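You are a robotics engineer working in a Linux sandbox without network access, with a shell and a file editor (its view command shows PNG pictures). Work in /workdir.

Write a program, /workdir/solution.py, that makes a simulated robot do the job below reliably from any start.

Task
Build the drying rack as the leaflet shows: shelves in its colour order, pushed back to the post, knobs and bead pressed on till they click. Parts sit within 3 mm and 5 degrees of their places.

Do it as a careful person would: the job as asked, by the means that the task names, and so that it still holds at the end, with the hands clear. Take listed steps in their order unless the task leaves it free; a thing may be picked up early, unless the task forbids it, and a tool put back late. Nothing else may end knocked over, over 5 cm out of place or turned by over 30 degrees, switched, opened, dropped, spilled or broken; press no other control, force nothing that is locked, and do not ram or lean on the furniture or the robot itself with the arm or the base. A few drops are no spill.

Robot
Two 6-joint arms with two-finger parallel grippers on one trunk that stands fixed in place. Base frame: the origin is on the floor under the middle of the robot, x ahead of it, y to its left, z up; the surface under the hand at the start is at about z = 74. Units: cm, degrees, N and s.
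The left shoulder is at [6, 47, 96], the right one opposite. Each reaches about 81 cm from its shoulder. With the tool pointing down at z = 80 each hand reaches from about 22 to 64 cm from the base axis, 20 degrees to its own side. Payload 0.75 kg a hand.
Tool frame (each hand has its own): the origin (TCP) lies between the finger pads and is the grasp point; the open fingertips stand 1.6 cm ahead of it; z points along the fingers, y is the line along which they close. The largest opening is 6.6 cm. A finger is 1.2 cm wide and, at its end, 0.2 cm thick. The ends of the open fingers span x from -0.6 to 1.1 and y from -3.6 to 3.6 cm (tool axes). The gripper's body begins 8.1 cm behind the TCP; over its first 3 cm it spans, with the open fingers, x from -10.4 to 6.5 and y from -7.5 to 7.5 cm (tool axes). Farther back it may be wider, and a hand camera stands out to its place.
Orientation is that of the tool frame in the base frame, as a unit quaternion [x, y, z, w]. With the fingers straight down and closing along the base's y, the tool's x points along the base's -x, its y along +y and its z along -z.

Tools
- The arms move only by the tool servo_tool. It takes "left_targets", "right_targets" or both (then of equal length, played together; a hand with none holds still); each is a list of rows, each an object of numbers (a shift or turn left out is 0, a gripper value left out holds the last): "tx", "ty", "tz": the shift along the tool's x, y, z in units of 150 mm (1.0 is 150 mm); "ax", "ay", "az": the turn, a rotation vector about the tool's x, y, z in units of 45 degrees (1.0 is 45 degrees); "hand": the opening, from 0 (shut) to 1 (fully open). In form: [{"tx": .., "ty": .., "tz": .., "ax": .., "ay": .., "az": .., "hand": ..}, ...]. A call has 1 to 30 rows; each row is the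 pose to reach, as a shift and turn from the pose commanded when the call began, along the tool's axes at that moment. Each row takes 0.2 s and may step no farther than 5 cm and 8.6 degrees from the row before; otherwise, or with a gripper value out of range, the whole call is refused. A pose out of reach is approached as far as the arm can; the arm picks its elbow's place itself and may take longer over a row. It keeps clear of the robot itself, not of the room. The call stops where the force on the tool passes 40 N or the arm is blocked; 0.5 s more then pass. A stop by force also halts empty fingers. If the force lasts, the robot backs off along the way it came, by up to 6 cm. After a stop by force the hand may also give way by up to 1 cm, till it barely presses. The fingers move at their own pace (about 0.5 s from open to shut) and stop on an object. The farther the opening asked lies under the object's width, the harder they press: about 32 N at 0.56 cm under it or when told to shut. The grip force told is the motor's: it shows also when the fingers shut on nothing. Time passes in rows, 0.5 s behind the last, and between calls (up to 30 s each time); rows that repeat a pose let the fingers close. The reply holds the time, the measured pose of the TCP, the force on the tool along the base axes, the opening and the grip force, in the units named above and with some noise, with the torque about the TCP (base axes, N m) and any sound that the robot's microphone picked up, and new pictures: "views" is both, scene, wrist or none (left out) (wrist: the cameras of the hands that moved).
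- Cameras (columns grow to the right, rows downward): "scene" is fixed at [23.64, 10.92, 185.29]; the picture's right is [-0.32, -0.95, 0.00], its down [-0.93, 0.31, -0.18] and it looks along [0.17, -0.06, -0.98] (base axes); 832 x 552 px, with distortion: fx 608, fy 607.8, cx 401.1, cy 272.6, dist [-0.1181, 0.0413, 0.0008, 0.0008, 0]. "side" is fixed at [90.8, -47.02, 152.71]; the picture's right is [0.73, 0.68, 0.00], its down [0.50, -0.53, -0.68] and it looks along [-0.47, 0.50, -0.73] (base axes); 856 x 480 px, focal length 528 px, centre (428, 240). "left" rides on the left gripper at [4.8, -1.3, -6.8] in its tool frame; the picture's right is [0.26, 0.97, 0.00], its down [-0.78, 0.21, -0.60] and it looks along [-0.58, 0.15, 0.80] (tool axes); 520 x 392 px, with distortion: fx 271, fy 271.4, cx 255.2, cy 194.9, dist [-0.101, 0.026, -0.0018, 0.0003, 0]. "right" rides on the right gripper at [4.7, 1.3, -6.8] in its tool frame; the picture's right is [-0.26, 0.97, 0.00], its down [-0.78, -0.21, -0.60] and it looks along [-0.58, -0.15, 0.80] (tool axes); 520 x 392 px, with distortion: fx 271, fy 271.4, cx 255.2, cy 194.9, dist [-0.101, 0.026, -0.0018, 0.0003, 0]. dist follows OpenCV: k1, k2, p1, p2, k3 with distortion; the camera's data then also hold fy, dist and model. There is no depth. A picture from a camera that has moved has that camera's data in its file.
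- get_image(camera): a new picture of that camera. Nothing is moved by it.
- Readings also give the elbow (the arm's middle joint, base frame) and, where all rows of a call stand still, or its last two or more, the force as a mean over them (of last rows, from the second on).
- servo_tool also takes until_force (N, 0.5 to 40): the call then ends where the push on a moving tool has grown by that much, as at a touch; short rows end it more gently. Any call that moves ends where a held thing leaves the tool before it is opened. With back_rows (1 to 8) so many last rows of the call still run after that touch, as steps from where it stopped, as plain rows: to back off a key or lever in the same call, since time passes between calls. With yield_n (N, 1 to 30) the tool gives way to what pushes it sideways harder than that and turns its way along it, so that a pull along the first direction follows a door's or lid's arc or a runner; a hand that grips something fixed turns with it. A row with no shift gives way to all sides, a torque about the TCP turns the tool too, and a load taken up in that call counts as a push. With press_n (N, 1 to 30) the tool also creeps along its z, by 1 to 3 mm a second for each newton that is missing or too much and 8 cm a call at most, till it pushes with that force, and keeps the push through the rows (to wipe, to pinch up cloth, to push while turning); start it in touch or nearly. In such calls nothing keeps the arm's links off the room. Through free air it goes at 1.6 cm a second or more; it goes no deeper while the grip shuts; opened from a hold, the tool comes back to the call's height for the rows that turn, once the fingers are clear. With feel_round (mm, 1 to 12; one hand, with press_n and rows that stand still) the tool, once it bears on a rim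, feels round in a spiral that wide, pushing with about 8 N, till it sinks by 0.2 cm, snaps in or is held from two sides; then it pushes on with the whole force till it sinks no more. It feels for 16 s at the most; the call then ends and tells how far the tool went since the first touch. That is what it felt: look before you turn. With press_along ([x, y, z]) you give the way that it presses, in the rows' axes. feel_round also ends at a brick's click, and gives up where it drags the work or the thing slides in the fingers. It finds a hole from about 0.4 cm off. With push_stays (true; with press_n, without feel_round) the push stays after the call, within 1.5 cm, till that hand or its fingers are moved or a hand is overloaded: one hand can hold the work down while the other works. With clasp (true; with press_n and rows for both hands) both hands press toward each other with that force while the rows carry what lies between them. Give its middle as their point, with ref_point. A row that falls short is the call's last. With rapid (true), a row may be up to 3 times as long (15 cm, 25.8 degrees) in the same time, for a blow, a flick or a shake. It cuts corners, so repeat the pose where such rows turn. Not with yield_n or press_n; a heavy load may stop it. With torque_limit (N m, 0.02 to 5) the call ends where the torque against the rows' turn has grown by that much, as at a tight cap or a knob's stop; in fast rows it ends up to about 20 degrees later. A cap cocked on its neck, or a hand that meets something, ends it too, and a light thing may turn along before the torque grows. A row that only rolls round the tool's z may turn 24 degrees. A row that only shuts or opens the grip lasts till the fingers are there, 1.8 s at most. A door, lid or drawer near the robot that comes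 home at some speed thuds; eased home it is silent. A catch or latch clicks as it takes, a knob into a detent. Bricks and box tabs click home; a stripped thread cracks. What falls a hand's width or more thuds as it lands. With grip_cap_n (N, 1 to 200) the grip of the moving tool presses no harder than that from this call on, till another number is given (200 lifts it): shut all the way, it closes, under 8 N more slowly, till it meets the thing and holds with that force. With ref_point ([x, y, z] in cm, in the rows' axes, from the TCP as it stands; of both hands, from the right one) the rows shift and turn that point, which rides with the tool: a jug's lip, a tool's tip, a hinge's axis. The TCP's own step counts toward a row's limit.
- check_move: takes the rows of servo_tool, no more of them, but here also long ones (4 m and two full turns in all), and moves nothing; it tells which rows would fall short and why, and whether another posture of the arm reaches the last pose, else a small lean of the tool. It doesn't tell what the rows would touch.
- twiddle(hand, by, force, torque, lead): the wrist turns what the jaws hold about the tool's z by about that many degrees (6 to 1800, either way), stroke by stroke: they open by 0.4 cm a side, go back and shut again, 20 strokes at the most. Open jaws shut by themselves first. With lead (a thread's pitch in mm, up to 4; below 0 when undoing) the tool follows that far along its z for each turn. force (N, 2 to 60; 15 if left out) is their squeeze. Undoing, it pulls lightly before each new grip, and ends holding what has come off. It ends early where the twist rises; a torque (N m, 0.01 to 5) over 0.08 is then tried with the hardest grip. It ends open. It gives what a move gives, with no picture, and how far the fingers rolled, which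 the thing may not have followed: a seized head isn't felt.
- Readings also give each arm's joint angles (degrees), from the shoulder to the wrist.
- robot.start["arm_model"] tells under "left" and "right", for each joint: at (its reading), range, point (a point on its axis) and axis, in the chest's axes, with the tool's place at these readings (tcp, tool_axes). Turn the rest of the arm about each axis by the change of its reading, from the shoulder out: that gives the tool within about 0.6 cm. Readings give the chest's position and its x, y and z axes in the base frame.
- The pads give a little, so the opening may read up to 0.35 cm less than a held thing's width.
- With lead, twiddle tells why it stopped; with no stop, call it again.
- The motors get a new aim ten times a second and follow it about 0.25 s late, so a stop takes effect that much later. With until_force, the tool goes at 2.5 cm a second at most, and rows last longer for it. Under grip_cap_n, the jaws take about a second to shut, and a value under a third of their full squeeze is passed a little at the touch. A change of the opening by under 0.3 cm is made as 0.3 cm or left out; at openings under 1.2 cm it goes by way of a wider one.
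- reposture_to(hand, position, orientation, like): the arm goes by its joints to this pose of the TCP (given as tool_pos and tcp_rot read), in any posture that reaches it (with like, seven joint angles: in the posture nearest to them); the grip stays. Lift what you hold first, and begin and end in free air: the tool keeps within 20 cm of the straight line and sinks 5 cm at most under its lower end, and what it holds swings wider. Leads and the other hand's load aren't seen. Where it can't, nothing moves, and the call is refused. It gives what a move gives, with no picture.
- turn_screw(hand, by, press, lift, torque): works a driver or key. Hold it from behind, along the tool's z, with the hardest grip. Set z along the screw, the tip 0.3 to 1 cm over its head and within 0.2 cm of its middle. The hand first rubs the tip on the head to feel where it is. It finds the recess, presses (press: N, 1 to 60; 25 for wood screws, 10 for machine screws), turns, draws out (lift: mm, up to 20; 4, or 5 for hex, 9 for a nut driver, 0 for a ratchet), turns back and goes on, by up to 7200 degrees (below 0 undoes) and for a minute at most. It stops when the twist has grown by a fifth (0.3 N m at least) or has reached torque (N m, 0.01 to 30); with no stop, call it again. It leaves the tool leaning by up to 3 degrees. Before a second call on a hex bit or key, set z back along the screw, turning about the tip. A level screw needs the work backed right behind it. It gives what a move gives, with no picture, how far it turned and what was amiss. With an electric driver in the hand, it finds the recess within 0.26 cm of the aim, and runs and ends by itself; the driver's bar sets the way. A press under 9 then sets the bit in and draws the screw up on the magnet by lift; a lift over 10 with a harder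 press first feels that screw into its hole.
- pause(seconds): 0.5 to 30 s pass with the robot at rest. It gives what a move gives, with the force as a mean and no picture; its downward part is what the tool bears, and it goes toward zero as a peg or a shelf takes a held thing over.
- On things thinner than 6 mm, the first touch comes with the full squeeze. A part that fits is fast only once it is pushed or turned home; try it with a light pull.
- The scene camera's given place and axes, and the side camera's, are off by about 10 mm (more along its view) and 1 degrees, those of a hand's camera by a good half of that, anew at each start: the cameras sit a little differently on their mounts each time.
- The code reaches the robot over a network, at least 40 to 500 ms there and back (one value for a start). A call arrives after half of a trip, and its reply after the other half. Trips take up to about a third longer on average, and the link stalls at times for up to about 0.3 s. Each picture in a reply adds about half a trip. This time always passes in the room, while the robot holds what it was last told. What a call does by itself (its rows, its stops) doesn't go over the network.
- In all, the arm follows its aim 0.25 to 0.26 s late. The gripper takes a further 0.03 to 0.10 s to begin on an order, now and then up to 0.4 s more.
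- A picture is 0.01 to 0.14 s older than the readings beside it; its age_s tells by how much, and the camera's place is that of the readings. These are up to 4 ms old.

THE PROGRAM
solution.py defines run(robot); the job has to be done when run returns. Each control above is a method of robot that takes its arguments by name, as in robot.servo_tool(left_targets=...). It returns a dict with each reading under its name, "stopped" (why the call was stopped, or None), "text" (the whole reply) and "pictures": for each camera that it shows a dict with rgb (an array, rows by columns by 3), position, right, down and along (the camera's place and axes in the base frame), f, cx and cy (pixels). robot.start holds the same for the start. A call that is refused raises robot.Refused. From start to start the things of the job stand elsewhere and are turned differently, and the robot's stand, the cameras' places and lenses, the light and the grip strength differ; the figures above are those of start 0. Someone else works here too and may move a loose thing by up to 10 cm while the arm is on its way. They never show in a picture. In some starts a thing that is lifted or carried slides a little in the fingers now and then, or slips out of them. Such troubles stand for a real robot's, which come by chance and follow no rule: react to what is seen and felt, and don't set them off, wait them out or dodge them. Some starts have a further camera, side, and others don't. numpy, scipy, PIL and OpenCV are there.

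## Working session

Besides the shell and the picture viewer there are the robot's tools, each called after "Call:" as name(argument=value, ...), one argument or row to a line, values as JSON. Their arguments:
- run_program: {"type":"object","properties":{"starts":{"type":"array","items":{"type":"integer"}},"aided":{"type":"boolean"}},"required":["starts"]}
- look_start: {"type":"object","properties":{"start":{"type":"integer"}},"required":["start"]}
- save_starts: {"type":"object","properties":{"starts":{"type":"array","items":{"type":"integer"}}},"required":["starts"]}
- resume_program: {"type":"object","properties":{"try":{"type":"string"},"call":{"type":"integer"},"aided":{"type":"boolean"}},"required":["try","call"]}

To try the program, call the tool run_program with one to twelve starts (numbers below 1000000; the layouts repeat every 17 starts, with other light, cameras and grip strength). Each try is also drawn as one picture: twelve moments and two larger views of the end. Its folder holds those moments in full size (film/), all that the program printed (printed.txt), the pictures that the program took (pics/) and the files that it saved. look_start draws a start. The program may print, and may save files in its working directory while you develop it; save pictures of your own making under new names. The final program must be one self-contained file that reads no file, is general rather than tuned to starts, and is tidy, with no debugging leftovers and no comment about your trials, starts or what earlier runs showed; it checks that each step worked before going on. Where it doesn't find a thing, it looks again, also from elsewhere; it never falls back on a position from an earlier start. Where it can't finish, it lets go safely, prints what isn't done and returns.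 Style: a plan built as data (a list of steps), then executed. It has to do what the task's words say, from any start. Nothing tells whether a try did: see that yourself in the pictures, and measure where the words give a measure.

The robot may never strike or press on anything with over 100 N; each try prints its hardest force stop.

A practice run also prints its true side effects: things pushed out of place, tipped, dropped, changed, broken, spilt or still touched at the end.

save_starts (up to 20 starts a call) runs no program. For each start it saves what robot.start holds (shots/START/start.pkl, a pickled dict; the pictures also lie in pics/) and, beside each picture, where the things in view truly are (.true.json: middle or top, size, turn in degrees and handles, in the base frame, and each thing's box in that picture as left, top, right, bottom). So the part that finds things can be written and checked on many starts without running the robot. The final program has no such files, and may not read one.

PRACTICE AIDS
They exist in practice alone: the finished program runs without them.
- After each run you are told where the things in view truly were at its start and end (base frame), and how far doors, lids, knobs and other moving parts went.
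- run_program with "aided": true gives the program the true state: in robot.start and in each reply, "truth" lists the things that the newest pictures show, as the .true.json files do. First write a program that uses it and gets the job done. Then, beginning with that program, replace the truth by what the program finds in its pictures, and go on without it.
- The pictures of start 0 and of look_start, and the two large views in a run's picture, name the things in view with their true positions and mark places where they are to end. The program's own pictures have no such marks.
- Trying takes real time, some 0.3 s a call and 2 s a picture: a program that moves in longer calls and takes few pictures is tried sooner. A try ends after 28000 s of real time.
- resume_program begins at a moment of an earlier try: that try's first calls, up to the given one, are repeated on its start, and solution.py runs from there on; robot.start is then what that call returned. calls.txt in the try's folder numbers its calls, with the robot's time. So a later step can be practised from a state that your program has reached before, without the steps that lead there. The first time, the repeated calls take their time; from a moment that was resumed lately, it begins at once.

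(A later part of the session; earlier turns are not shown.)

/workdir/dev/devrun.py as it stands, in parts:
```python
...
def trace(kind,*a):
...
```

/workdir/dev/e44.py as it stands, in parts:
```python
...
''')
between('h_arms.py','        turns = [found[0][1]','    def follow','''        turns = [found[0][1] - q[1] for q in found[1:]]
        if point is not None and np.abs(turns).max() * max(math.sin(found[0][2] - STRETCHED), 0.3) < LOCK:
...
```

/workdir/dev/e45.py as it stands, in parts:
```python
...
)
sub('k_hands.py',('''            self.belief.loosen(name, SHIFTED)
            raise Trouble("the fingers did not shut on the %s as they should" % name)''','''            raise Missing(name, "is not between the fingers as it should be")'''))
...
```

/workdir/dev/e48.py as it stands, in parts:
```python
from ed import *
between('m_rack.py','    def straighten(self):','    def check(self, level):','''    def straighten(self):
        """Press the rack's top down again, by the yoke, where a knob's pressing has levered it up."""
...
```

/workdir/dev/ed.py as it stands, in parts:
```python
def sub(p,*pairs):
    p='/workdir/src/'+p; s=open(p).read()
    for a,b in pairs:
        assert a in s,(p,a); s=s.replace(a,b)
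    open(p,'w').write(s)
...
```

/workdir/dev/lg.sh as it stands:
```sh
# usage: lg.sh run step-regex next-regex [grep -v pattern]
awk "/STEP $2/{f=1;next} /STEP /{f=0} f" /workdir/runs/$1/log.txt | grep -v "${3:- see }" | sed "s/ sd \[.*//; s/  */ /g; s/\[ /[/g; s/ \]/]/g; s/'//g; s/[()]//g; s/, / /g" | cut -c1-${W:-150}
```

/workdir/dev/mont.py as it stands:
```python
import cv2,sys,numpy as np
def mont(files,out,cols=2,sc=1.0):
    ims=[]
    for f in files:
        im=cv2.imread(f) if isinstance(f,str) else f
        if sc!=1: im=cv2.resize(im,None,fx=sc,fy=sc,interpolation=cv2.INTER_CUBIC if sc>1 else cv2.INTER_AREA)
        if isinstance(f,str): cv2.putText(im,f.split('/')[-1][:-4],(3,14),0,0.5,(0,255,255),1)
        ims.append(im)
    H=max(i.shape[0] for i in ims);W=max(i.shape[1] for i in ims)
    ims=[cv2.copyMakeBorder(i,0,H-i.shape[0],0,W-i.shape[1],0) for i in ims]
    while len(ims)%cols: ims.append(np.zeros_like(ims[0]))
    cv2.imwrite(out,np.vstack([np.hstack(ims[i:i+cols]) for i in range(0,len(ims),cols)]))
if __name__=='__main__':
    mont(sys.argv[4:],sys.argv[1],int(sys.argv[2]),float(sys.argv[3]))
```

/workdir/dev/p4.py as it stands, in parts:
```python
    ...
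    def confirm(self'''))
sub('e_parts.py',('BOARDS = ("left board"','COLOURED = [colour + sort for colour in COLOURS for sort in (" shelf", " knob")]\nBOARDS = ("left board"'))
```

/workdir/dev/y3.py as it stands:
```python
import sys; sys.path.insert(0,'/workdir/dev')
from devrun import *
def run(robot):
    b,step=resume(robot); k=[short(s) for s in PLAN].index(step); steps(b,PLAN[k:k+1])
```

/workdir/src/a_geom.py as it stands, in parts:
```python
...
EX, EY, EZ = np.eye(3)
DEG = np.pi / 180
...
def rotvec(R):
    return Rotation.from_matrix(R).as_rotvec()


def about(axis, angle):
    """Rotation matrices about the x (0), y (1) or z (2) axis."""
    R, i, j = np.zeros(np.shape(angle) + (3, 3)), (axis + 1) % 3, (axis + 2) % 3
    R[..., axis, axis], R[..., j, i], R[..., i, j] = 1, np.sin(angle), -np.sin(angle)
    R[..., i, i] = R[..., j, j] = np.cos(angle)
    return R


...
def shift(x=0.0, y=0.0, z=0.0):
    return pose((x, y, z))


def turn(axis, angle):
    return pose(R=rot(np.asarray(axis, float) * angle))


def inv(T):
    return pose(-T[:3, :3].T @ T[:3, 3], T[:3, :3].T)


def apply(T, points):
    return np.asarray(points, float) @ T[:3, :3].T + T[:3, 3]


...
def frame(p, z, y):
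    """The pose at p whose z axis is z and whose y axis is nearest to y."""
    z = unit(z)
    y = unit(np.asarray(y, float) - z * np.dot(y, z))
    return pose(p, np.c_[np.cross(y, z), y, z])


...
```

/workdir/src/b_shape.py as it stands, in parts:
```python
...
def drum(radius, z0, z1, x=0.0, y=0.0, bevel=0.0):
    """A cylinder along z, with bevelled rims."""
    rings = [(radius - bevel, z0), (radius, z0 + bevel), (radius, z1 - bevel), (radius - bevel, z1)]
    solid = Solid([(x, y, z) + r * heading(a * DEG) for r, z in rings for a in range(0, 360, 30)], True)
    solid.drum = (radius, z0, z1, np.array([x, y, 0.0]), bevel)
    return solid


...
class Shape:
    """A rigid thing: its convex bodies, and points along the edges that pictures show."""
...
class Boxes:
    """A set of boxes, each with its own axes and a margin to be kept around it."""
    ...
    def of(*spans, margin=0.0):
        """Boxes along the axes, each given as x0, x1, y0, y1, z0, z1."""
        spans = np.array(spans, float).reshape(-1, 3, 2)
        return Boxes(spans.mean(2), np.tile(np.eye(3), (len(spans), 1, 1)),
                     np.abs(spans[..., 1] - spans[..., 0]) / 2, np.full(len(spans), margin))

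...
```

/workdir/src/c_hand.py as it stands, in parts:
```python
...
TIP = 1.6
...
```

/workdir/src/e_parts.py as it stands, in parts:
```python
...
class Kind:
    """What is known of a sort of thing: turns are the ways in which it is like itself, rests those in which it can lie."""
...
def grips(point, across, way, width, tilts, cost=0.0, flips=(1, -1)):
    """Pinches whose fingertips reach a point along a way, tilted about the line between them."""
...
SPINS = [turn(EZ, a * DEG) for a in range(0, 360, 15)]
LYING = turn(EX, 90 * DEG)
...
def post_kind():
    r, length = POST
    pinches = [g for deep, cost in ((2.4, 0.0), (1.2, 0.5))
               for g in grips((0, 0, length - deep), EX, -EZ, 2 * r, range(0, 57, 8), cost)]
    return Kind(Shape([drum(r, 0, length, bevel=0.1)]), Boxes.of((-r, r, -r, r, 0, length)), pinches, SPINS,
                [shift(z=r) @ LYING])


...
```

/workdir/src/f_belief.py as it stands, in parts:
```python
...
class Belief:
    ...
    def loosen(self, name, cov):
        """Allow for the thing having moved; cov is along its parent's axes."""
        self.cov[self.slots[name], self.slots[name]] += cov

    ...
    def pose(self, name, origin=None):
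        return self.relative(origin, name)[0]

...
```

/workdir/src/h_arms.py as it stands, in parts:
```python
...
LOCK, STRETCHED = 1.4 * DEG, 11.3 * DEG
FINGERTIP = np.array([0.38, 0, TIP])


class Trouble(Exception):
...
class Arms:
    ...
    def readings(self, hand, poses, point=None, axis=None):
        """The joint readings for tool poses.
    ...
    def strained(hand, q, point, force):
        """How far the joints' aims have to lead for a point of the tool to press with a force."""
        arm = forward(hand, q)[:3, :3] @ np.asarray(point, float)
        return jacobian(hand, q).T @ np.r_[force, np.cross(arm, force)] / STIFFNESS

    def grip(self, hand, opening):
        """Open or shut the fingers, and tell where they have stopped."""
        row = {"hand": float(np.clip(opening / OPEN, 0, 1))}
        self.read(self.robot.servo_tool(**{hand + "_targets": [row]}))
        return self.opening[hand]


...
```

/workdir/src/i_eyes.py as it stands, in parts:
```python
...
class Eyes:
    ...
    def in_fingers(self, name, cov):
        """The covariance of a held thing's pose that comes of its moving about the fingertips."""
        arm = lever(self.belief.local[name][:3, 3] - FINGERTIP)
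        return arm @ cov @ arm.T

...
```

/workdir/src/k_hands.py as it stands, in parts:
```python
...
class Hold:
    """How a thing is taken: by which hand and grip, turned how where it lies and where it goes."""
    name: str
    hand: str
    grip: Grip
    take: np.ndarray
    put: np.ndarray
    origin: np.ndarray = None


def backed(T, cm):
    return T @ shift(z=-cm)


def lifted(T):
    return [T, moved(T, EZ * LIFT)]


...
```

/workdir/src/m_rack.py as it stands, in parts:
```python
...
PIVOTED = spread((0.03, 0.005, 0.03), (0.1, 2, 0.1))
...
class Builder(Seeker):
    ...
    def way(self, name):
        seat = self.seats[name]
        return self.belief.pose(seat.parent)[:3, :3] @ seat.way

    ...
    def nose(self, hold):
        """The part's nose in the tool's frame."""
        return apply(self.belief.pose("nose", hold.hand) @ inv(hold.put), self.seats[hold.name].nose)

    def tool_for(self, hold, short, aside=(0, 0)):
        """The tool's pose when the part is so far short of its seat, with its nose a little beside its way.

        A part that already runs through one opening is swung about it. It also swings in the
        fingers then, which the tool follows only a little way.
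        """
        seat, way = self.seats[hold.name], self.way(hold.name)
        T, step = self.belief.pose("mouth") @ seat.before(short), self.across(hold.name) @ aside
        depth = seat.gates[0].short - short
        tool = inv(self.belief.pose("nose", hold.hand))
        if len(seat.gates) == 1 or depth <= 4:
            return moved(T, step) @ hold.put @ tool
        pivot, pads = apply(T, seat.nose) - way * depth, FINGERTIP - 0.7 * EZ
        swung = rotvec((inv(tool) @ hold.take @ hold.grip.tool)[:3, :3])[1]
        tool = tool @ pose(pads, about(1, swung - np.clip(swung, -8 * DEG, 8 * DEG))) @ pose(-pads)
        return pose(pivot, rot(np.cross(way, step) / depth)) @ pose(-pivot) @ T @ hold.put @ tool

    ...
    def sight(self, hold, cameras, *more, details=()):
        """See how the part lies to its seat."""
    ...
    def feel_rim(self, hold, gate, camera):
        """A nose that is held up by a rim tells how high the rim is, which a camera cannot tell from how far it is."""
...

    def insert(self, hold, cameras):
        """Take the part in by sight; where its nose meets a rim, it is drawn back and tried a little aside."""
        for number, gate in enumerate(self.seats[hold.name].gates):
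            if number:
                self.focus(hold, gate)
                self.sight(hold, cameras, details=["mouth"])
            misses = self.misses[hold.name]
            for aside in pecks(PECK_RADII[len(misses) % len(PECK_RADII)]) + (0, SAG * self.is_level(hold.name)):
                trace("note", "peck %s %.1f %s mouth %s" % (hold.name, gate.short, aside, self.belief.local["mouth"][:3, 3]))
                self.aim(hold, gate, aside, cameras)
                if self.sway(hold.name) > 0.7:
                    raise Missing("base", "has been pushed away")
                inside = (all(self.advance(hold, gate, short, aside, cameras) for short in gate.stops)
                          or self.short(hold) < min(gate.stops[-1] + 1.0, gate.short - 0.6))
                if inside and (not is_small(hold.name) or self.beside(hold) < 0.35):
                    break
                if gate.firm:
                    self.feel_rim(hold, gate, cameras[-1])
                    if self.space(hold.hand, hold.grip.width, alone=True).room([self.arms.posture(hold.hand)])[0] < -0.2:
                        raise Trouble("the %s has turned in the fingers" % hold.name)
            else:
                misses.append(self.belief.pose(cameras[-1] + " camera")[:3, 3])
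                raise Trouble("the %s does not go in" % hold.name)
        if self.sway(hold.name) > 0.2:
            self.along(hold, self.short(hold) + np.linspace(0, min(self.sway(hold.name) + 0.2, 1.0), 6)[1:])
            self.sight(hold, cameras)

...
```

```bash
cd /workdir/dev; cat > e50.py <<'EOF'
from ed import *
sub('e_parts.py',
("""               for g in grips((0, 0, length - deep), EX, -EZ, 2 * r, range(0, 57, 8), cost)]
    return Kind(Shape([drum(r, 0, length, bevel=0.1)]), Boxes.of((-r, r, -r, r, 0, length)), pinches, SPINS,
                [shift(z=r) @ LYING])""",
"""               for g in grips((0, 0, length - deep), EX, -EZ, 2 * r, (0, 8, 16, 20, 24, 32, 40, 48, 56), cost)]
    return Kind(Shape([drum(r, 0, length, bevel=0.1)]), Boxes.of((-r, r, -r, r, 0, length)), pinches,
                [turn(EZ, a * DEG) for a in np.arange(0, 360, 7.5)], [shift(z=r) @ LYING])"""))
sub('h_arms.py',("FINGERTIP = np.array([0.38, 0, TIP])\n","FINGERTIP = np.array([0.38, 0, TIP])\nPADS = FINGERTIP - 0.7 * EZ\n"))
sub('k_hands.py',("""def lifted(T):""",'''def about_pads(angle):
    """The tool's turn about the line between its pads, about which a held thing can swing."""
    return pose(PADS, about(1, angle)) @ pose(-PADS)


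def lifted(T):'''),
("""    origin: np.ndarray = None

""",'''    origin: np.ndarray = None

    def swing(self, T):
        """How far the thing has swung between the pads, if that is its pose in the tool's frame."""
        return rotvec((T @ self.take @ self.grip.tool)[:3, :3])[1]

'''))
sub('m_rack.py',
("""        pivot, pads = apply(T, seat.nose) - way * depth, FINGERTIP - 0.7 * EZ
        swung = rotvec((inv(tool) @ hold.take @ hold.grip.tool)[:3, :3])[1]
        tool = tool @ pose(pads, about(1, swung - np.clip(swung, -8 * DEG, 8 * DEG))) @ pose(-pads)
""","""        pivot, swung = apply(T, seat.nose) - way * depth, hold.swing(inv(tool))
        tool = tool @ about_pads(swung - np.clip(swung, -8 * DEG, 8 * DEG))
"""),
("""    def insert(self, hold, cameras):
""",'''    def swing_back(self, hold, cameras):
        """While a part that has swung in the fingers stands on its nose, turn the tool back to how it took the part."""
        name, hand, belief = hold.name, hold.hand, self.belief
        swung = hold.swing(belief.local[name])
        trace("note", "swung %.1f" % (swung / DEG))
        if abs(swung) > 4 * DEG:
            path = self.arms.readings(hand, [self.arms.tool(hand) @ about_pads(a) for a in np.linspace(0, swung, 10)])
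            self.arms.run(hand, path + self.arms.strained(hand, path[0], self.nose(hold), 4 * self.way(name)), free=False)
            belief.local[name] = about_pads(-swung) @ belief.local[name]
            belief.loosen(name, self.eyes.in_fingers(name, PIVOTED * 4))
            self.sight(hold, cameras)
            trace("note", "swung back %.1f" % (hold.swing(belief.local[name]) / DEG))

    def insert(self, hold, cameras):
'''),
("""                    self.feel_rim(hold, gate, cameras[-1])
""","""                    self.feel_rim(hold, gate, cameras[-1])
                    self.swing_back(hold, cameras)
"""))
EOF
python e50.py; cat > /workdir/solution.py <<'EOF'
import sys; sys.path.insert(0,'/workdir/dev')
from y3 import run
EOF
sed -n 1,200p devrun.py
```

```text
"""Development harness: tracing, truth start, checkpoints."""
import lib
from lib import *
import traceback
class Counted:
    def __init__(s,robot,n=0): s.robot=robot; s.n=n; s.start=robot.start; s.Refused=robot.Refused; s.last=robot.start; s.truth={}
    def __getattr__(s,k):
        f=getattr(s.robot,k)
        def g(**kw):
            r=f(**kw); s.n+=1
            if 'time' in r: s.last=r
            extra={a:b for a,b in r.items() if not a.startswith(('left_','right_','chest','time','text','pictures','truth','stopped','taken','stops so','left joints','right joints'))}
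            if extra or r['stopped']: log('   !',k,r['stopped'],extra)
            CALLS.append((s.n,k,kw,{a:b for a,b in r.items() if a not in('pictures','text')}))
            return r
        return g
CALLS=[]; G={}
def log(*a):
    R=G.get('robot'); line=('%4d %6.1f '%(R.n,R.last['time']) if R else '')+' '.join(str(x) for x in a).replace('array','')
    G['file'].write(line+'\n'); G['file'].flush()
U=np.array([1,1,1,57.3,57.3,57.3])
def trace(kind,*a):
    if kind=='see':
        cam,name,view,m,prior,sur=a
        log('  see',cam,name,'sup %.2f n %d far %.0f sur %.0f'%(m.support,len(m.points),norm(m.points.mean(0)),sur),offset(prior,m.pose)*U)
        if G.get('view') is not view: G['view']=view; G['im']=cv2.resize(np.uint8(view.rgb.clip(0,255))[...,::-1],None,fx=2,fy=2,interpolation=cv2.INTER_CUBIC)
        for u,v in (view.project(m.points)+0.5)*2-0.5: cv2.circle(G['im'],(int(round(u)),int(round(v))),1,(0,255,0) if m.support>=lib.SURE else (255,0,255),-1)
        os.makedirs('ov',exist_ok=True); cv2.imwrite('ov/%03d_%s.jpg'%(G['robot'].n,cam),G['im'])
    elif kind=='nose':
        b,h=a; seat=b.seats[h.name]; P=b.belief.pose('nose','mouth')@inv(h.put); sh=b.short(h); S=seat.before(sh)
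        log('  nose %5.2f'%sh,apply(P,seat.nose)-apply(S,seat.nose),offset(S,P)[3:]/DEG,b.arms.reply[h.hand+'_contact_force'],'lean %.2f'%(b.way(h.name)@(b.belief.pose(seat.parent)-b.belief.pose('base')@b.in_rack(seat.parent))[:3,3]),'sd',np.sqrt(np.diag((lambda L:L@b.belief.doubt('nose','mouth')@L.T)(lever(apply(P,seat.nose)-(P@h.put)[:3,3])))[:3]))
    elif kind=='press':
        b,sunk,N,goals=a
        log('  press',N,'sunk %.2f'%sunk,*[(hand,offset(goals[hand],b.arms.tool(hand))*U,b.arms.reply[hand+'_contact_force']) for hand in goals])
    elif kind=='spot':
        cam,name,sc,T=a; t=G.get('truth',{}).get(name)
        log('  spot',cam,name,sc,'' if T is None else T[:3,3],'' if t is None or T is None else 'err %s %.0f'%(T[:3,3]-t[:3,3],gap(T,t)[1]/DEG))
    elif kind=='hole':
        view,name,T,ratio=a; u,v=view.project(T[:3,3]).astype(int); im=np.pad(np.uint8(view.rgb.clip(0,255)),((40,40),(40,40),(0,0)))[v:v+80,u:u+80,::-1]
        log('  hole',name,'%.2f slant %.2f'%(ratio,unit(inv(T)[:3,3])[2])); os.makedirs('ov',exist_ok=True); cv2.imwrite('ov/hole_%03d_%03d.png'%(G['robot'].n,ratio*100),im)
    elif kind=='trouble': log('TROUBLE',a[0])
    elif kind=='seat': log('  seat',a[0],a[1]*U)
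    else: log(' ',kind,*a)
lib.trace=trace
def start_truth(layout):
    th={}
    for f in glob.glob(f'/workdir/shots/{layout}/pics/*.true.json'):
        for t in json.load(open(f))['things']: th[t['name'],tuple(t['centre'])]=t
    return list(th.values())
def which_layout(start):
    b=[t for t in start['truth'] if t['name']=='rack base'][0]['centre']
    return min(range(17),key=lambda s:norm(np.array([t for t in start_truth(s) if t['name']=='rack base'][0]['centre'])-b))
def colour_of(layout,t):
    st=pickle.load(open(f'/workdir/shots/{layout}/start.pkl','rb')); best=None
    for cam in('scene','side'):
        p=st['pictures'][cam]; v=View(p)
        for tt in json.load(open(f'/workdir/shots/{layout}/pics/000_{cam}.true.json'))['things']:
            if tt['name']==t['name'] and tt['centre']==t['centre'] and 'box' in tt:
                x0,y0,x1,y1=tt['box']; px=v.rgb[max(y0,0):y1,max(x0,0):x1].reshape(-1,3).astype(float); r,g,b=px.T; s=px.sum(1)+30
                sc={'blue':((b-r)/s>0.2)&(b>g*1.2)&(g>r),'green':((g-r)/s>0.15)&(g>b*1.2),'yellow':((g-b)/s>0.24)&(r>g),'red':((r-g)/s>0.3)}
                for c,m in sc.items():
                    if (c in('blue','yellow'))==(t['centre'][1]>np.mean([u['centre'][1] for u in start_truth(layout) if u['name']=='side panel'])) and len(m) and (best is None or m.mean()>best[0]): best=(m.mean(),c)
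    return best[1] if best else '?'
def true_poses(layout):
    out={}; T=start_truth(layout); pans=sorted([t for t in T if t['name']=='side panel'],key=lambda t:-t['centre'][1])
    for t,nm,sg in zip(pans,('left','right'),(1,-1)):
        yaw=(t['yaw']-(0 if sg>0 else 180))*DEG; P=flat(*t['centre'][:2],74.6+TENON,yaw)@shift(-0.4*sg,0,0); out[nm+' panel']=P
        out[nm+' board']=moved(P@shift(12.5*sg,-10,0),EZ*(74-P[2,3]))
    for t in T:
        n=t['name']; c=np.array(t['centre']); yaw=t.get('yaw',0)*DEG
        if n=='rack base': out['base']=flat(c[0],c[1],76,yaw)
        if n=='stop post': out['post']=flat(c[0],c[1],74.6,0)
        if n=='yoke': out['yoke']=flat(c[0],c[1],76.03,yaw)
        if n=='handle rod': out['rod']=frame(c,out['left board'][:3,0],EZ)@shift(z=-6.42)
        if n=='end bead': out['bead']=frame(c,out['right board'][:3,0],EZ)
        if n=='slatted shelf': out[colour_of(layout,t)+' shelf']=flat(c[0],c[1],c[2]-0.89,yaw)@shift(0,2.28,0)
        if n=='shelf knob': out[colour_of(layout,t)+' knob']=flat(*c,0)@turn(EX,(t['tilt'] if t['tilt']>60 else 0)*DEG)
    for kind in(' shelf',' knob'):
        if '?'+kind in out: out[[c+kind for c in COLOURS if c+kind not in out][0]]=out.pop('?'+kind)
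    return out
def init_from_truth(b,layout):
    for n,T in true_poses(layout).items():
        b.belief.put(n,T,spread((0.15,0.15,0.05),(0.3,0.3,1.0)) if 'shelf' not in n and 'knob' not in n else spread(0.2,(3,3,1)))
def save(b,step):
    R=G['robot']; b.arms.robot=b.eyes.robot=None; rep=b.arms.reply; b.arms.reply=None
    pickle.dump(b,open('ck_%03d_%s.pkl'%(R.n,step.replace(' ','_')),'wb')); b.arms.robot=b.eyes.robot=R; b.arms.reply=rep
def begin(robot,n=0):
    G['file']=open('log.txt','w'); G['robot']=Counted(robot,n); return G['robot']
def load(robot,path):
    n=int(os.path.basename(path)[3:6]); R=begin(robot,n); b=pickle.load(open(path,'rb')); b.arms.robot=b.eyes.robot=R; b.belief.__dict__.setdefault("seen_from",{}); b.eyes.__dict__.setdefault("details",{}); b.eyes.__dict__.setdefault("slack",{}); b.__dict__.setdefault('clicked',set()); b.arms.__dict__.setdefault('clicks',0); b.fixed=[FURNITURE]; b.__dict__.setdefault('clutter',Boxes.of()); b.__dict__.setdefault('decoys',[]); b.__dict__.setdefault('overhead',['scene']); b.arms.read(R.start); return b
def finish():
    pickle.dump(CALLS,open('calls.pkl','wb'))
SHORT={'look over the table':'survey','read the leaflet':'leaflet','set the base straight':'base','press the bead on':'bead','push the base back':'push','make room for the shelves':'room','take the hands away':'end'}
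for i,c in enumerate(COLOURS): SHORT['check the rack up to shelf %d'%(i+1)]='check%d'%(i+1); SHORT['slide shelf %d in'%(i+1)]=c+' shelf'; SHORT['press knob %d on'%(i+1)]=c+' knob'
def short(step): return SHORT.get(step.text,step.text.replace('fit the ',''))
def steps(b,plan):
    try:
        for step in plan:
            save(b,short(step)); log('STEP',short(step))
            if b.perform(step): log('GIVE UP'); b.give_up(); print('failed',step.text); break
    except Exception as e:
        log(traceback.format_exc()); print('crashed',step.text,repr(e))
    finish()
def find_ck(start):
    """The newest checkpoint that was saved at the moment this resumed try begins."""
    best=None
    for f in sorted(glob.glob('/workdir/runs/*/ck_*.pkl')):
        d=os.path.dirname(f); n=int(os.path.basename(f)[3:6])
        if not os.path.exists(d+'/log.txt'): continue
        if d not in G: G[d]={int(l[:4]):float(l[5:12]) for l in open(d+'/log.txt') if l[:4].strip().isdigit() and ' STEP ' in l}
        if abs(G[d].get(n,-9)-start['time'])<3.0:
            b=pickle.load(open(f,'rb'))
            e=sum(norm(b.belief.joints[h]-joints_of(start,h)) for h in SIDE)+abs(G[d][n]-start['time'])*0.001
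            if best is None or e<=best[0]+1e-9: best=e,f
    return best[1]
def resume(robot):
    f=find_ck(robot.start); b=load(robot,f); log('from',f); b.__class__=Worker
    for k,v in dict(sites=None,heavy=set(),reserved=Boxes.of(),unexamined=set(),lost=set(),failed=[],engaged=None,latest=None).items(): b.__dict__.setdefault(k,v)
    b.seats=dict(SEATS); b.__dict__.setdefault('misses',{n:[] for n in KINDS}); b.eyes.slack['base']=spread((0.7, 0.7, 0.01), (0.05, 0.05, 7))
    for i,c in enumerate(COLOURS): b.seats[c+' shelf']=shelf_seat(i); b.seats[c+' knob']=knob_seat(c)
    for c in COLOURS:
        n=c+' shelf'
        if b.belief.parent.get(n,1) is None: T=b.belief.pose(n); b.belief.loosen(n,spread((0,0,0.5),0)); b.belief.assume(None,n,flat(*T[:2,3],b.ground(T[:3,3]),yaw_of(T)),spread((50,50,0.08),(1,1,500)))
    for n in b.seats:
        if b.placed(n) and n.split()[-1] in LOOSE: b.eyes.slack[n]=LOOSE[n.split()[-1]]
    return b,os.path.basename(f)[7:-4].replace('_',' ')
def guess_layout(start):
    p=np.array(start['pictures']['scene']['position'])
    for f in glob.glob('/workdir/shots/*/start.pkl'):
        if norm(np.array(pickle.load(open(f,'rb'))['pictures']['scene']['position'])-p)<0.05: return int(f.split('/')[-2])%17
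_resume=resume
def resume(robot):
    b,s=_resume(robot)
    for n in BOARDS:
        if n not in b.eyes.slack:
            b.eyes.slack[n]=spread((0.5, 0.5, 0.03), (0.1, 0.1, 2)); T=b.belief.pose(n); b.belief.assume(None,n,flat(*T[:2,3],TABLE,yaw_of(T)),FLAT)
    return b,s
```

Call:
resume_program(
  try="048_start128",
  call=110,
)

```text
start 128: the program ran to its end; ended at 228 s after 37 calls; force stops 0; side effects: none; picture: runs/049_start128/film.png
truly, at the start (base frame, cm): rack base middle [41.2, -5.2, 75.0], turned 16.0 degrees; side panel middle [49.0, 38.1, 85.4], turned -90.0 degrees; side panel middle [49.0, -44.1, 85.4], turned 90.0 degrees; stop post middle [45.5, 14.5, 82.1], turned -90.0 degrees; yoke middle [51.8, -30.0, 76.0], turned -90.0 degrees; handle rod middle [52.1, 22.9, 76.1], turned 0.0 degrees; slatted shelf middle [32.2, 18.7, 75.5], turned -90.0 degrees; slatted shelf middle [31.5, -40.8, 75.5], turned -166.0 degrees; slatted shelf middle [31.5, 39.2, 75.5], turned -159.0 degrees; slatted shelf middle [32.2, -24.7, 75.5], turned -90.0 degrees; end bead middle [45.2, -20.5, 75.7], turned -180.0 degrees; shelf knob middle [48.1, 29.5, 75.5], turned 117.0 degrees; shelf knob middle [43.1, -27.6, 75.5], turned -152.0 degrees; shelf knob middle [56.3, 12.9, 75.2], turned -53.0 degrees; shelf knob middle [43.1, -48.7, 74.9], turned -56.0 degrees; rack board middle [39.0, -32.0, 75.1], turned -90.0 degrees
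truly, at the end (base frame, cm): rack base middle [40.6, -0.8, 75.0], turned -88.0 degrees; side panel middle [39.6, 4.9, 85.1], turned -88.0 degrees; side panel middle [40.1, -6.5, 85.1], turned 92.0 degrees; stop post middle [46.2, -0.5, 81.7], turned -134.0 degrees; yoke middle [51.8, -30.0, 76.0], turned -90.0 degrees; handle rod middle [52.1, 22.9, 76.1], turned 0.0 degrees; slatted shelf middle [32.2, 18.7, 75.5], turned -90.0 degrees; slatted shelf middle [31.5, -40.8, 75.5], turned -166.0 degrees; slatted shelf middle [31.5, 39.2, 75.5], turned -159.0 degrees; slatted shelf middle [32.2, -24.7, 75.5], turned -90.0 degrees; end bead middle [45.2, -20.5, 75.7], turned -180.0 degrees; shelf knob middle [48.1, 29.5, 75.5], turned 117.0 degrees; shelf knob middle [43.1, -27.6, 75.5], turned -152.0 degrees; shelf knob middle [56.3, 12.9, 75.2], turned -53.0 degrees; shelf knob middle [43.1, -48.7, 74.9], turned -56.0 degrees; leaflet middle [74.5, -3.6, 87.3], turned -88.0 degrees
```

Call:
resume_program(
  try="048_start125",
  call=175,
)

```text
start 125: the program ran to its end; ended at 428 s after 71 calls; force stops 0; side effects: dry side0 is still touched; picture: runs/050_start125/film.png
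truly, at the start (base frame, cm): rack base middle [49.5, -9.5, 75.0], turned 179.0 degrees; side panel middle [54.0, 33.1, 85.4], turned -90.0 degrees; side panel middle [54.0, -49.1, 85.4], turned 90.0 degrees; stop post middle [50.5, 9.5, 82.1], turned -90.0 degrees; yoke middle [56.8, -35.0, 76.0], turned -90.0 degrees; handle rod middle [57.1, 17.9, 76.1], turned 0.0 degrees; slatted shelf middle [34.4, 12.6, 75.5], turned -171.0 degrees; slatted shelf middle [39.9, -53.1, 75.5], turned 176.0 degrees; slatted shelf middle [37.0, 34.0, 75.5], turned -166.0 degrees; slatted shelf middle [37.2, -29.7, 75.5], turned -90.0 degrees; end bead middle [50.2, -25.5, 75.7], turned -180.0 degrees; shelf knob middle [53.1, 21.9, 75.5], turned -84.0 degrees; shelf knob middle [34.6, -17.9, 74.9], turned 59.0 degrees; shelf knob middle [61.6, 18.5, 75.2], turned -117.0 degrees; shelf knob middle [48.4, -37.0, 75.5], turned 33.0 degrees; rack board middle [44.0, 21.0, 75.1], turned -90.0 degrees
truly, at the end (base frame, cm): rack base middle [38.9, -4.4, 75.0], turned -91.0 degrees; side panel middle [38.3, 1.7, 85.2], turned -91.0 degrees; side panel middle [38.0, -10.1, 85.1], turned 89.0 degrees; stop post middle [44.6, -4.5, 81.7], turned -134.0 degrees; yoke middle [56.8, -35.0, 76.0], turned -90.0 degrees; handle rod middle [57.1, 17.9, 76.1], turned 0.0 degrees; slatted shelf middle [39.3, 16.0, 75.5], turned 179.0 degrees; slatted shelf middle [39.9, -53.1, 75.5], turned 176.0 degrees; slatted shelf middle [37.0, 34.0, 75.5], turned -166.0 degrees; slatted shelf middle [37.2, -29.7, 75.5], turned -90.0 degrees; end bead middle [50.2, -25.5, 75.7], turned -180.0 degrees; shelf knob middle [53.1, 21.9, 75.5], turned -84.0 degrees; shelf knob middle [34.6, -17.9, 74.9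], turned 59.0 degrees; shelf knob middle [61.6, 18.5, 75.2], turned -117.0 degrees; shelf knob middle [48.4, -37.0, 75.5], turned 33.0 degrees; rack board middle [44.0, 21.0, 75.1], turned -90.0 degrees
```

```bash
cd /workdir; W=125 bash dev/lg.sh 049_start128 "post"; echo; W=125 bash dev/lg.sh 050_start125 "post"
```

```text
 110 179.0 note choice post left cost 1.5 grip 7 stops 2
 115 188.2 miss take [0.01 -0.01 -0.07]
 116 189.2 note grip post 1.06 for 1.19 force 30.9
 122 197.5 nose 4.70 [0.12 0.18 -0.] [-0.26 0.36 0.1] [-11.5 11.3 -2.8] lean 0.00
 122 197.5 note peck post 1.8 [0. 0.] mouth [0.02 0.02 0.01]
 125 200.6 nose 2.27 [-0.16 -0.16 0.] [-0.06 0.41 -0.23] [4.3 -4.0 2.6] lean 0.00
 126 202.8 nose 1.89 [0.06 0.08 -0.] [0.01 -0.11 0.08] [2.7 -3.1 5.8] lean 0.00
 128 202.8 nose 1.79 [-0.01 0.03 -0.] [-0.12 0.14 0.34] [2.7 -3.1 5.8] lean 0.00
 129 209.2 note wiggled
 131 209.2 nose 1.92 [-0.31 0.29 -0.] [0.92 0.69 -0.58] [-1.8 1.4 9.3] lean 0.00
 131 209.2 note rim 0.12 -> 0.02
 131 209.2 note swung 1.3
 131 209.2 note peck post 1.8 [0. 0.] mouth [0.04 -0.02 0.09]
 134 212.7 nose 3.34 [0.14 0.13 -0.] [0.18 -0.44 -0.69] [0.3 -1.4 2.8] lean 0.00
 135 215.6 nose 1.83 [0.31 0.17 -0.] [0.23 -0.58 0.1] [3.5 -3.6 7.4] lean 0.00
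 137 215.6 nose 1.75 [0.06 0.03 -0.] [-0.26 0.79 0.76] [3.5 -3.6 7.4] lean 0.00
 138 222.0 note wiggled
 140 222.0 nose 0.59 [0.04 -0.02 0.] [0.3 -1.55 -3.39] [-4.9 5.5 -0.5] lean 0.00
 141 224.3 nose 0.02 [-0.16 -0.05 0.] [-0.15 0.28 0.14] [-9.2 9.1 -0.6] lean 0.00
 143 224.3 nose 0.01 [-0. -0.07 0.] [-0.18 -0.17 -0.6] [-9.2 9.1 -0.6] lean 0.00
 147 227.9 seat post [0.04 -0.02 0.03 0.08 0.47 -0.24]

 175 314.5 note choice post left cost 4.5 grip 9 stops 2
 180 325.2 miss take [0.05 0.02 0.05]
 181 326.4 note grip post 1.05 for 1.19 force 32.6
 191 339.2 nose 4.71 [0.02 -0.07 0.] [-0.39 -0.06 -0.34] [-10.3 13.2 -3.0] lean 0.00
 191 339.2 note peck post 1.8 [0. 0.] mouth [0.05 0.04 0.01]
 194 343.1 nose 2.33 [-0.14 0.17 -0.] [0.89 0.36 -0.04] [2.0 -2.3 2.6] lean 0.00
 195 346.3 nose 1.68 [0.21 0.09 -0.] [0.19 -0.46 0.1] [4.7 -6.1 6.9] lean 0.00
 197 346.3 nose 1.60 [-0.12 -0.26 0.] [-1.14 0.93 -0.3] [4.7 -6.1 6.9] lean 0.00
 198 353.7 note wiggled
 200 353.7 nose 1.89 [-0.17 -0.25 0.] [-1.4 0.82 1.74] [9.8 -11.2 7.1] lean 0.00
 200 353.7 note swung 2.2
 200 353.7 note peck post 1.8 [0. 0.] mouth [0.06 0.06 0.02]
 203 358.0 nose 2.44 [-0.22 -0.11 0.] [-0.34 0.38 0.1] [-3.1 3.8 1.4] lean 0.00
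 206 362.4 nose 2.09 [-0.1 -0.31 0.] [-0.64 0.16 0.11] [3.6 -5.4 2.6] lean 0.00
 209 366.8 nose 2.49 [-0.24 -0.16 0.] [-0.36 0.47 0.16] [4.3 -4.5 2.7] lean 0.00
 210 370.4 nose 1.89 [0.15 0.1 -0.] [0.32 -0.42 0.09] [0.9 -0.7 3.3] lean 0.00
 212 370.4 nose 1.84 [0.07 -0.04 0.] [-0.3 0.07 0.03] [0.9 -0.7 3.3] lean 0.00
 213 377.7 note wiggled
 215 377.7 nose 1.91 [0.09 -0.27 0.] [-0.62 0.06 -1.18] [0.3 -0.6 10.1] lean 0.00
 215 377.7 note swung 3.0
 215 377.7 note peck post 1.8 [0.06 0.08] mouth [0.09 0.08 0.03]
 218 382.2 nose 3.25 [-0. 0.1 -0.] [0.07 -0.17 -0.09] [2.0 -2.8 2.5] lean 0.00
 219 386.4 nose 1.57 [-0.02 -0.02 0.] [0.03 -0.28 0.1] [1.9 -1.2 3.5] lean 0.00
 221 386.4 nose 1.56 [0.01 -0.11 0.] [-0.24 -0.31 0.1] [1.9 -1.2 3.5] lean 0.00
 222 389.6 nose 0.57 [0.12 -0.05 0.] [-0.07 -0.4 -0.16] [6.0 -4.7 9.8] lean 0.00
 224 389.6 nose 0.56 [0.03 -0.11 0.] [-0.14 -0.09 -0.23] [6.0 -4.7 9.8] lean 0.00
 225 393.1 nose 0.69 [0.4 0.02 -0.] [0.09 -1.05 0.3] [8.1 -8.6 14.1] lean 0.00
 227 393.1 nose 0.65 [0.03 -0.13 0.] [-0.39 0.43 0.27] [8.1 -8.6 14.1] lean 0.00
 228 400.6 note wiggled
 230 400.6 nose 0.61 [-0.02 -0.09 0.] [-0.56 -1.03 -1.79] [8.9 -6.9 15.4] lean 0.00
 231 403.8 nose 0.71 [0.21 0.29 -0.] [-0.03 -1.27 0.74] [6.3 -5.1 11.3] lean 0.00
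 233 403.8 nose 0.71 [-0.08 0.02 -0.] [-0.75 -0.71 1.72] [6.3 -5.1 11.3] lean 0.00
 234 411.3 note wiggled
 236 411.3 nose 0.62 [0.01 -0.06 0.] [-0.48 -0.9 1.26] [9.6 -7.5 14.1] lean 0.00
 237 414.6 nose 0.70 [0.26 0.08 -0.] [0.26 -1.01 0.26] [-0.4 1.0 10.2] lean 0.00
 239 414.6 nose 0.68 [0.02 -0.02 0.] [-0.14 -0.04 0.14] [-0.4 1.0 10.2] lean 0.00
 240 422.0 note wiggled
 242 422.0 nose 0.61 [0.05 -0.09 0.] [-0.56 -0.65 0.06] [5.8 -6.3 12.4] lean 0.00
 246 426.8 seat post [0.05 0.01 0.09 -0.6 0.24 0.02]
```

```bash
cd /workdir; ls runs/050_start125/film | head -30; ls runs/050_start125/ov | tail -12; cat src/c_hand.py; cat dev/t99.py
```

```text
00_0s.png
01_23s.png
02_78s.png
03_96s.png
04_116s.png
05_144s.png
06_179s.png
07_224s.png
08_262s.png
09_307s.png
10_382s.png
11_428s.png
229_left.jpg
230_right.jpg
232_left.jpg
233_right.jpg
235_left.jpg
236_right.jpg
238_left.jpg
239_right.jpg
241_left.jpg
242_right.jpg
245_left.jpg
246_right.jpg
# ---------------------------------------------------------------- the hand

OPEN = 6.6
TIP = 1.6
CAMERA_MOUNT = {
    "left": pose([4.77, -1.27, -6.85], rot(np.array([-31.0, -23.97, 72.43]) * DEG)),
    "right": pose([4.79, 1.18, -6.88], rot(np.array([-25.55, -33.43, 100.75]) * DEG)),
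}


def finger_point(way, back, edge, outer=0):
    """A point of a shut finger, so far back from its tip, on its -x (0) or +x (1) edge."""
    x = (-0.11 - 0.365 * back, 0.87 + 0.198 * back)[edge]
    return x, way * (0.102 * back + outer * (0.2 + 0.336 * back)), TIP - back


def finger_shape(way):
    wedge = Solid([finger_point(way, b, e, o) for b in (0, 8) for e in (0, 1) for o in (0, 1)], True)
    knuckle = Solid([(x, way * y, z) for x, z in ((1.6, -2.7), (2.3, -3.3), (2.65, -4.2), (2.65, -7), (0, -7))
                     for y in (0.6, 3.0)], True)
    shape = Shape([], lines=[(finger_point(way, 0.15, 0), finger_point(way, 5, 0)),
                             (finger_point(way, 0.15, 1, 1), finger_point(way, 3, 1, 1))]
                  + [(finger_point(way, 0, 0), finger_point(way, 0, 1))] * 2, blank=[wedge, knuckle])
    return shape


FINGERS = {way: finger_shape(way) for way in (-1, 1)}


def finger_screens(mount, opening):
    """The fingers as they stand before a hand's camera."""
    return [(FINGERS[way], inv(mount) @ shift(y=way * opening / 2), 0.12) for way in (-1, 1)]


def finger_boxes(opening):
    spans = []
    for near, far in ((0, 0.4), (0.4, 0.9), (0.9, 1.6), (1.6, 2.6), (2.6, 3.8), (3.8, 5.0), (5.0, 7.0), (7.0, 8.8)):
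        low, high = {7.0: (-2.8, 2.8), 8.8: (-2.2, 2.0)}.get(far, [finger_point(1, far, edge)[0] for edge in (0, 1)])
        inner, outer = finger_point(1, near, 0)[1], min(finger_point(1, far, 0, 1)[1], 2.9)
        spans += [(low, high, way * (opening / 2 + inner), way * (opening / 2 + outer), TIP - far, TIP - near)
                  for way in (-1, 1)]
    return Boxes.of(*spans)


HAND_BODY = Boxes.join([
    Boxes.of((-2.1, 1.6, -7.6, 7.6, -9.7, -7.0), (1.6, 6.5, -2.4, 2.4, -9.0, -6.6), (-4.2, 1.6, -2.6, 2.6, -13.3, -8.0),
             (-7.5, -4.0, -2.2, 2.2, -13.3, -11.2), (-3.8, 3.8, -3.8, 3.8, -22.5, -13.0), margin=0.4),
    Boxes.of((-2.2, 2.2, -2.2, 2.2, -1.2, 1.2), margin=0.4).at(shift(-8.8, 0, -11.2) @ turn(EY, 25 * DEG))])


def link_boxes(hand, postures):
    """The upper arm and the forearm in each of the postures."""
    _, points, directions = chain(hand, np.array(postures))
    along, across = unit(points[:, 2:4] - points[:, 1:3]), directions[:, 1:3]
    axes = np.stack([np.cross(across, along), across, along], -1).reshape(-1, 3, 3)
    halves = np.tile([[4.5, 4.5, 18.5], [3.2, 3.5, 17.5]], (len(postures), 1))
    return Boxes((points[:, 2:4] + points[:, 1:3]).reshape(-1, 3) / 2, axes, halves, np.ones(len(axes)))
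from rp import *
K=KINDS['post']; r,length=POST
def setup(tilts,step):
    K.grips=[g for deep,cost in ((2.4,0.0),(1.2,0.5)) for g in grips((0,0,length-deep),EX,-EZ,2*r,tilts,cost)]; K.turns=[turn(EZ,a*DEG) for a in np.arange(0,360,step)]
    return [(d,t,f) for d in(2.4,1.2) for t in tilts for f in (1,-1)]
for run in ['048_start128','048_start125','048_start135','048_start131','048_start129','045_start108','045_start114','045_start107']:
    b,P,R=at(run,'post'); out=[]
    for tilts,step in((range(0,57,8),15),(range(0,57,8),7.5),((0,8,12,16,20,24,32,40,48,56),15),((0,8,16,20,24,32,40,48,56),7.5)):
        names=setup(tilts,step); path=[b.seated('post',d) for d in b.seats['post'].shorts()]; t0=time.time()
        o=b.options('post',path); (h,k)=min(o,key=lambda k:o[k][0]); T=path[0]@o[h,k][1]@K.grips[k].tool; q=posture(h,T)
        out.append('%s%s c%.1f room %.1f q3 %.0f %.1fs'%(h[0],names[k],o[h,k][0],HAND_BODY.at(T).room(Boxes.join([b.boxes(p) for p in PANELS])).min(),q[2]/DEG,time.time()-t0))
    print(run[-3:],' | '.join(out).replace(', ',','))
```

View /workdir/runs/050_start125/film.png

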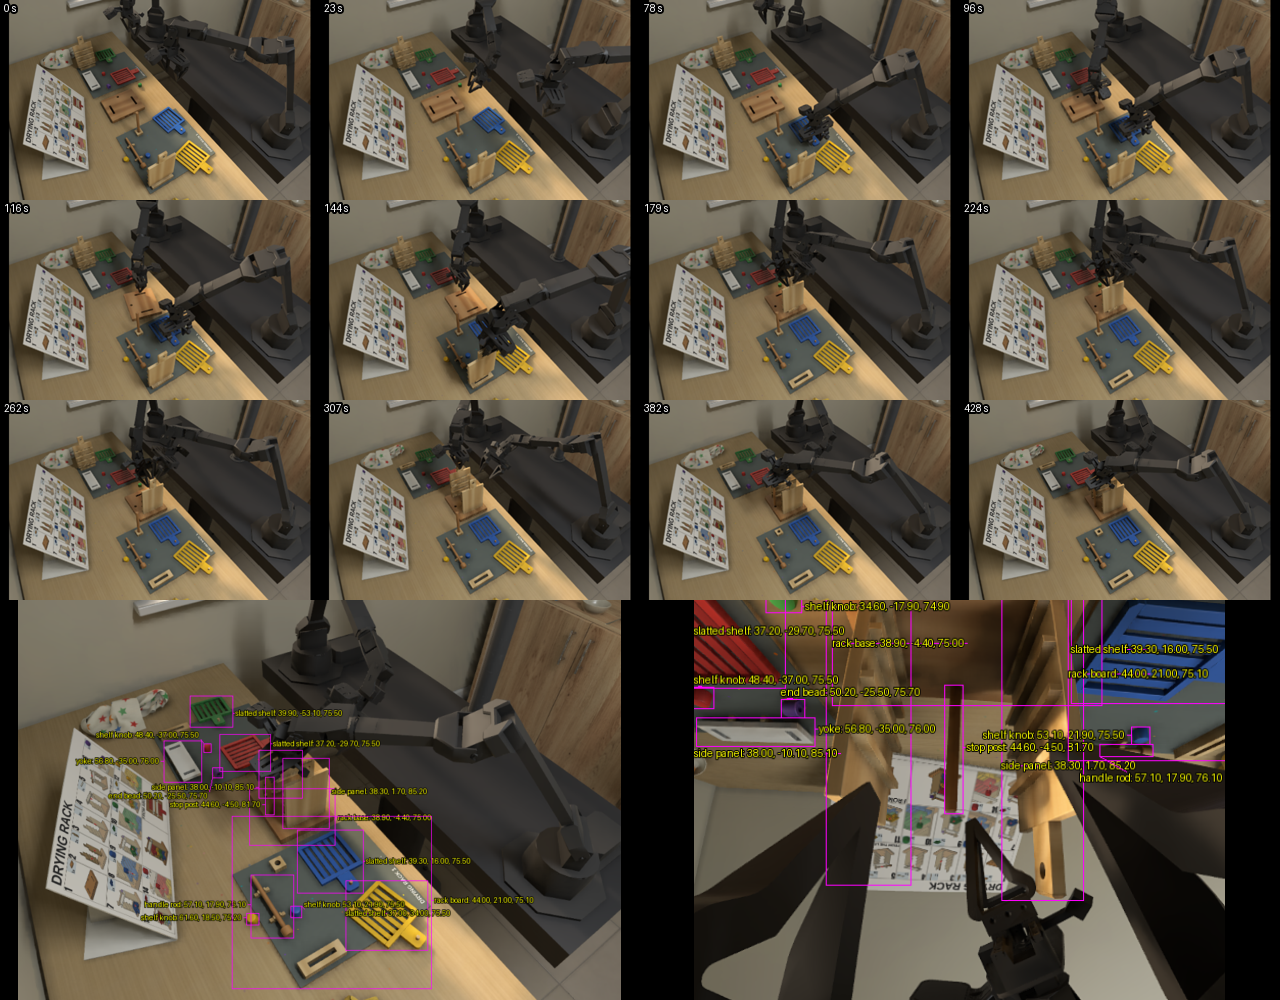

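```bash
cd /workdir/dev; cat rp.py; cat t95.py; cd ..; python dev/mont.py v/m.jpg 2 0.6 runs/050_start125/ov/226_left.jpg runs/050_start125/ov/227_right.jpg runs/050_start125/ov/245_left.jpg runs/050_start125/ov/246_right.jpg
```

```text
"""Open-loop replay of a recorded run."""
from devrun import *
import devrun
class Replay:
    class Refused(Exception): pass
    def __init__(s,run,n):
        s.d='/workdir/runs/'+run; s.C={c[0]:c for c in pickle.load(open(s.d+'/calls.pkl','rb'))}; s.n=n
        pics=sorted((f for f in glob.glob(s.d+'/pics/*.png') if not os.path.basename(f).startswith('000')),key=lambda f:int(os.path.basename(f).split('_')[0]))
        s.pics=dict(zip([k for k,c in s.C.items() if c[1]=='get_image'],pics))
        s.start=[c[3] for k,c in s.C.items() if k<=n and 'time' in c[3]][-1]
    def pic(s,n):
        p=json.load(open(s.pics[n][:-3]+'json')); p['rgb']=cv2.imread(s.pics[n])[...,::-1].copy(); return p
    def step(s,kind,**kw):
        s.n+=1; c=s.C[s.n]; assert c[1]==kind and (kind!='get_image' or kw==c[2]),('diverged',s.n,kind,c[1])
        return dict(c[3],pictures={kw['camera']:s.pic(s.n)} if kind=='get_image' else {})
    def get_image(s,**kw): return s.step('get_image',**kw)
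    def servo_tool(s,**kw): return s.step('servo_tool',**kw)
def at(run,step,out='/tmp/rp'):
    f=glob.glob(f'/workdir/runs/{run}/ck_*_{step.replace(" ","_")}.pkl')[0]; n=int(os.path.basename(f).split('_')[1])
    os.makedirs(out,exist_ok=True); os.chdir(out); P=Replay(run,n); R=begin(P,n); b=pickle.load(open(f,'rb')); b.arms.robot=b.eyes.robot=R; b.arms.reply=P.start
    if not hasattr(b.eyes,'joined'):
        b.eyes.joined={}; b.eyes.gains={}
        for name in b.seats:
            if b.placed(name) and (name=='bead' or not b.is_level(name)): b.join(name)
    return b,P,R
def skip(b,P,R,n):
    """Feed the readings up to call n."""
    while P.n<n:
        P.n+=1; R.n+=1
        if 'time' in P.C[P.n][3]: b.arms.read(P.C[P.n][3])
def view(b,P,R,n):
    skip(b,P,R,n-1); P.n=R.n=n-1; cam=P.C[n][2]['camera']; return cam,b.eyes.picture(cam)
"""Post insertions: geometry against difficulty."""
from rp import *
import re
for d in sorted(glob.glob('/workdir/runs/04*')):
    f=glob.glob(d+'/ck_*_post.pkl')
    if not f or not os.path.exists(d+'/calls.pkl'): continue
    L=open(d+'/log.txt').read().split('STEP post')[1].split('STEP')[0]
    b=pickle.load(open(f[0],'rb')); C={c[0]:c for c in pickle.load(open(d+'/calls.pkl','rb'))}
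    for part in L.split('note choice post')[1:]:
        hand,cost,grip=re.match(r' (\w+) cost (\S+) grip (\d+)',part).groups()
        m=re.search(r'\n *(\d+) +\S+ +note peck',part)
        if not m: continue
        noses=[(int(a),float(s)) for a,s in re.findall(r'\n *(\d+) +\S+ +nose +(\S+)',part)]
        n,sh=[x for x in noses if x[1]<3.9][0]
        while 'time' not in C[n][3]: n-=1
        b.arms.read(C[n][3]); T=b.arms.tool(hand); B=b.belief.pose('base'); q=b.arms.posture(hand)
        rooms=[HAND_BODY.at(moved(T,EZ*(s-sh))).room(Boxes.join([b.boxes(p) for p in PANELS])).min() for s in(1.8,0)]
        k=HAND_BODY.at(moved(T,EZ*(0-sh))).room(Boxes.join([b.boxes(p) for p in PANELS])).argmin()
        fr=finger_boxes(1.1).at(moved(T,EZ*(0-sh))).room(Boxes.join([b.boxes(p) for p in PANELS])).min()
        lf=HAND_BODY.at(moved(T,EZ*(0-sh))).room(b.boxes('leaflet')).min()
        P=b.seated('post')[:3,3]
        print(os.path.basename(d)[1:].replace('_start',' '),hand[0],'c',cost,'g',grip,'reach %.0f'%norm((P-shoulder(hand))[:2]),'q',np.round(q/DEG).astype(int),'room %.1f %.1f k%d f%.1f lf%.1f'%(*rooms,k,fr,lf),'pe',part.count('note peck'),'w',part.count('wiggled'),'TURNED'*('turned' in part))
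```

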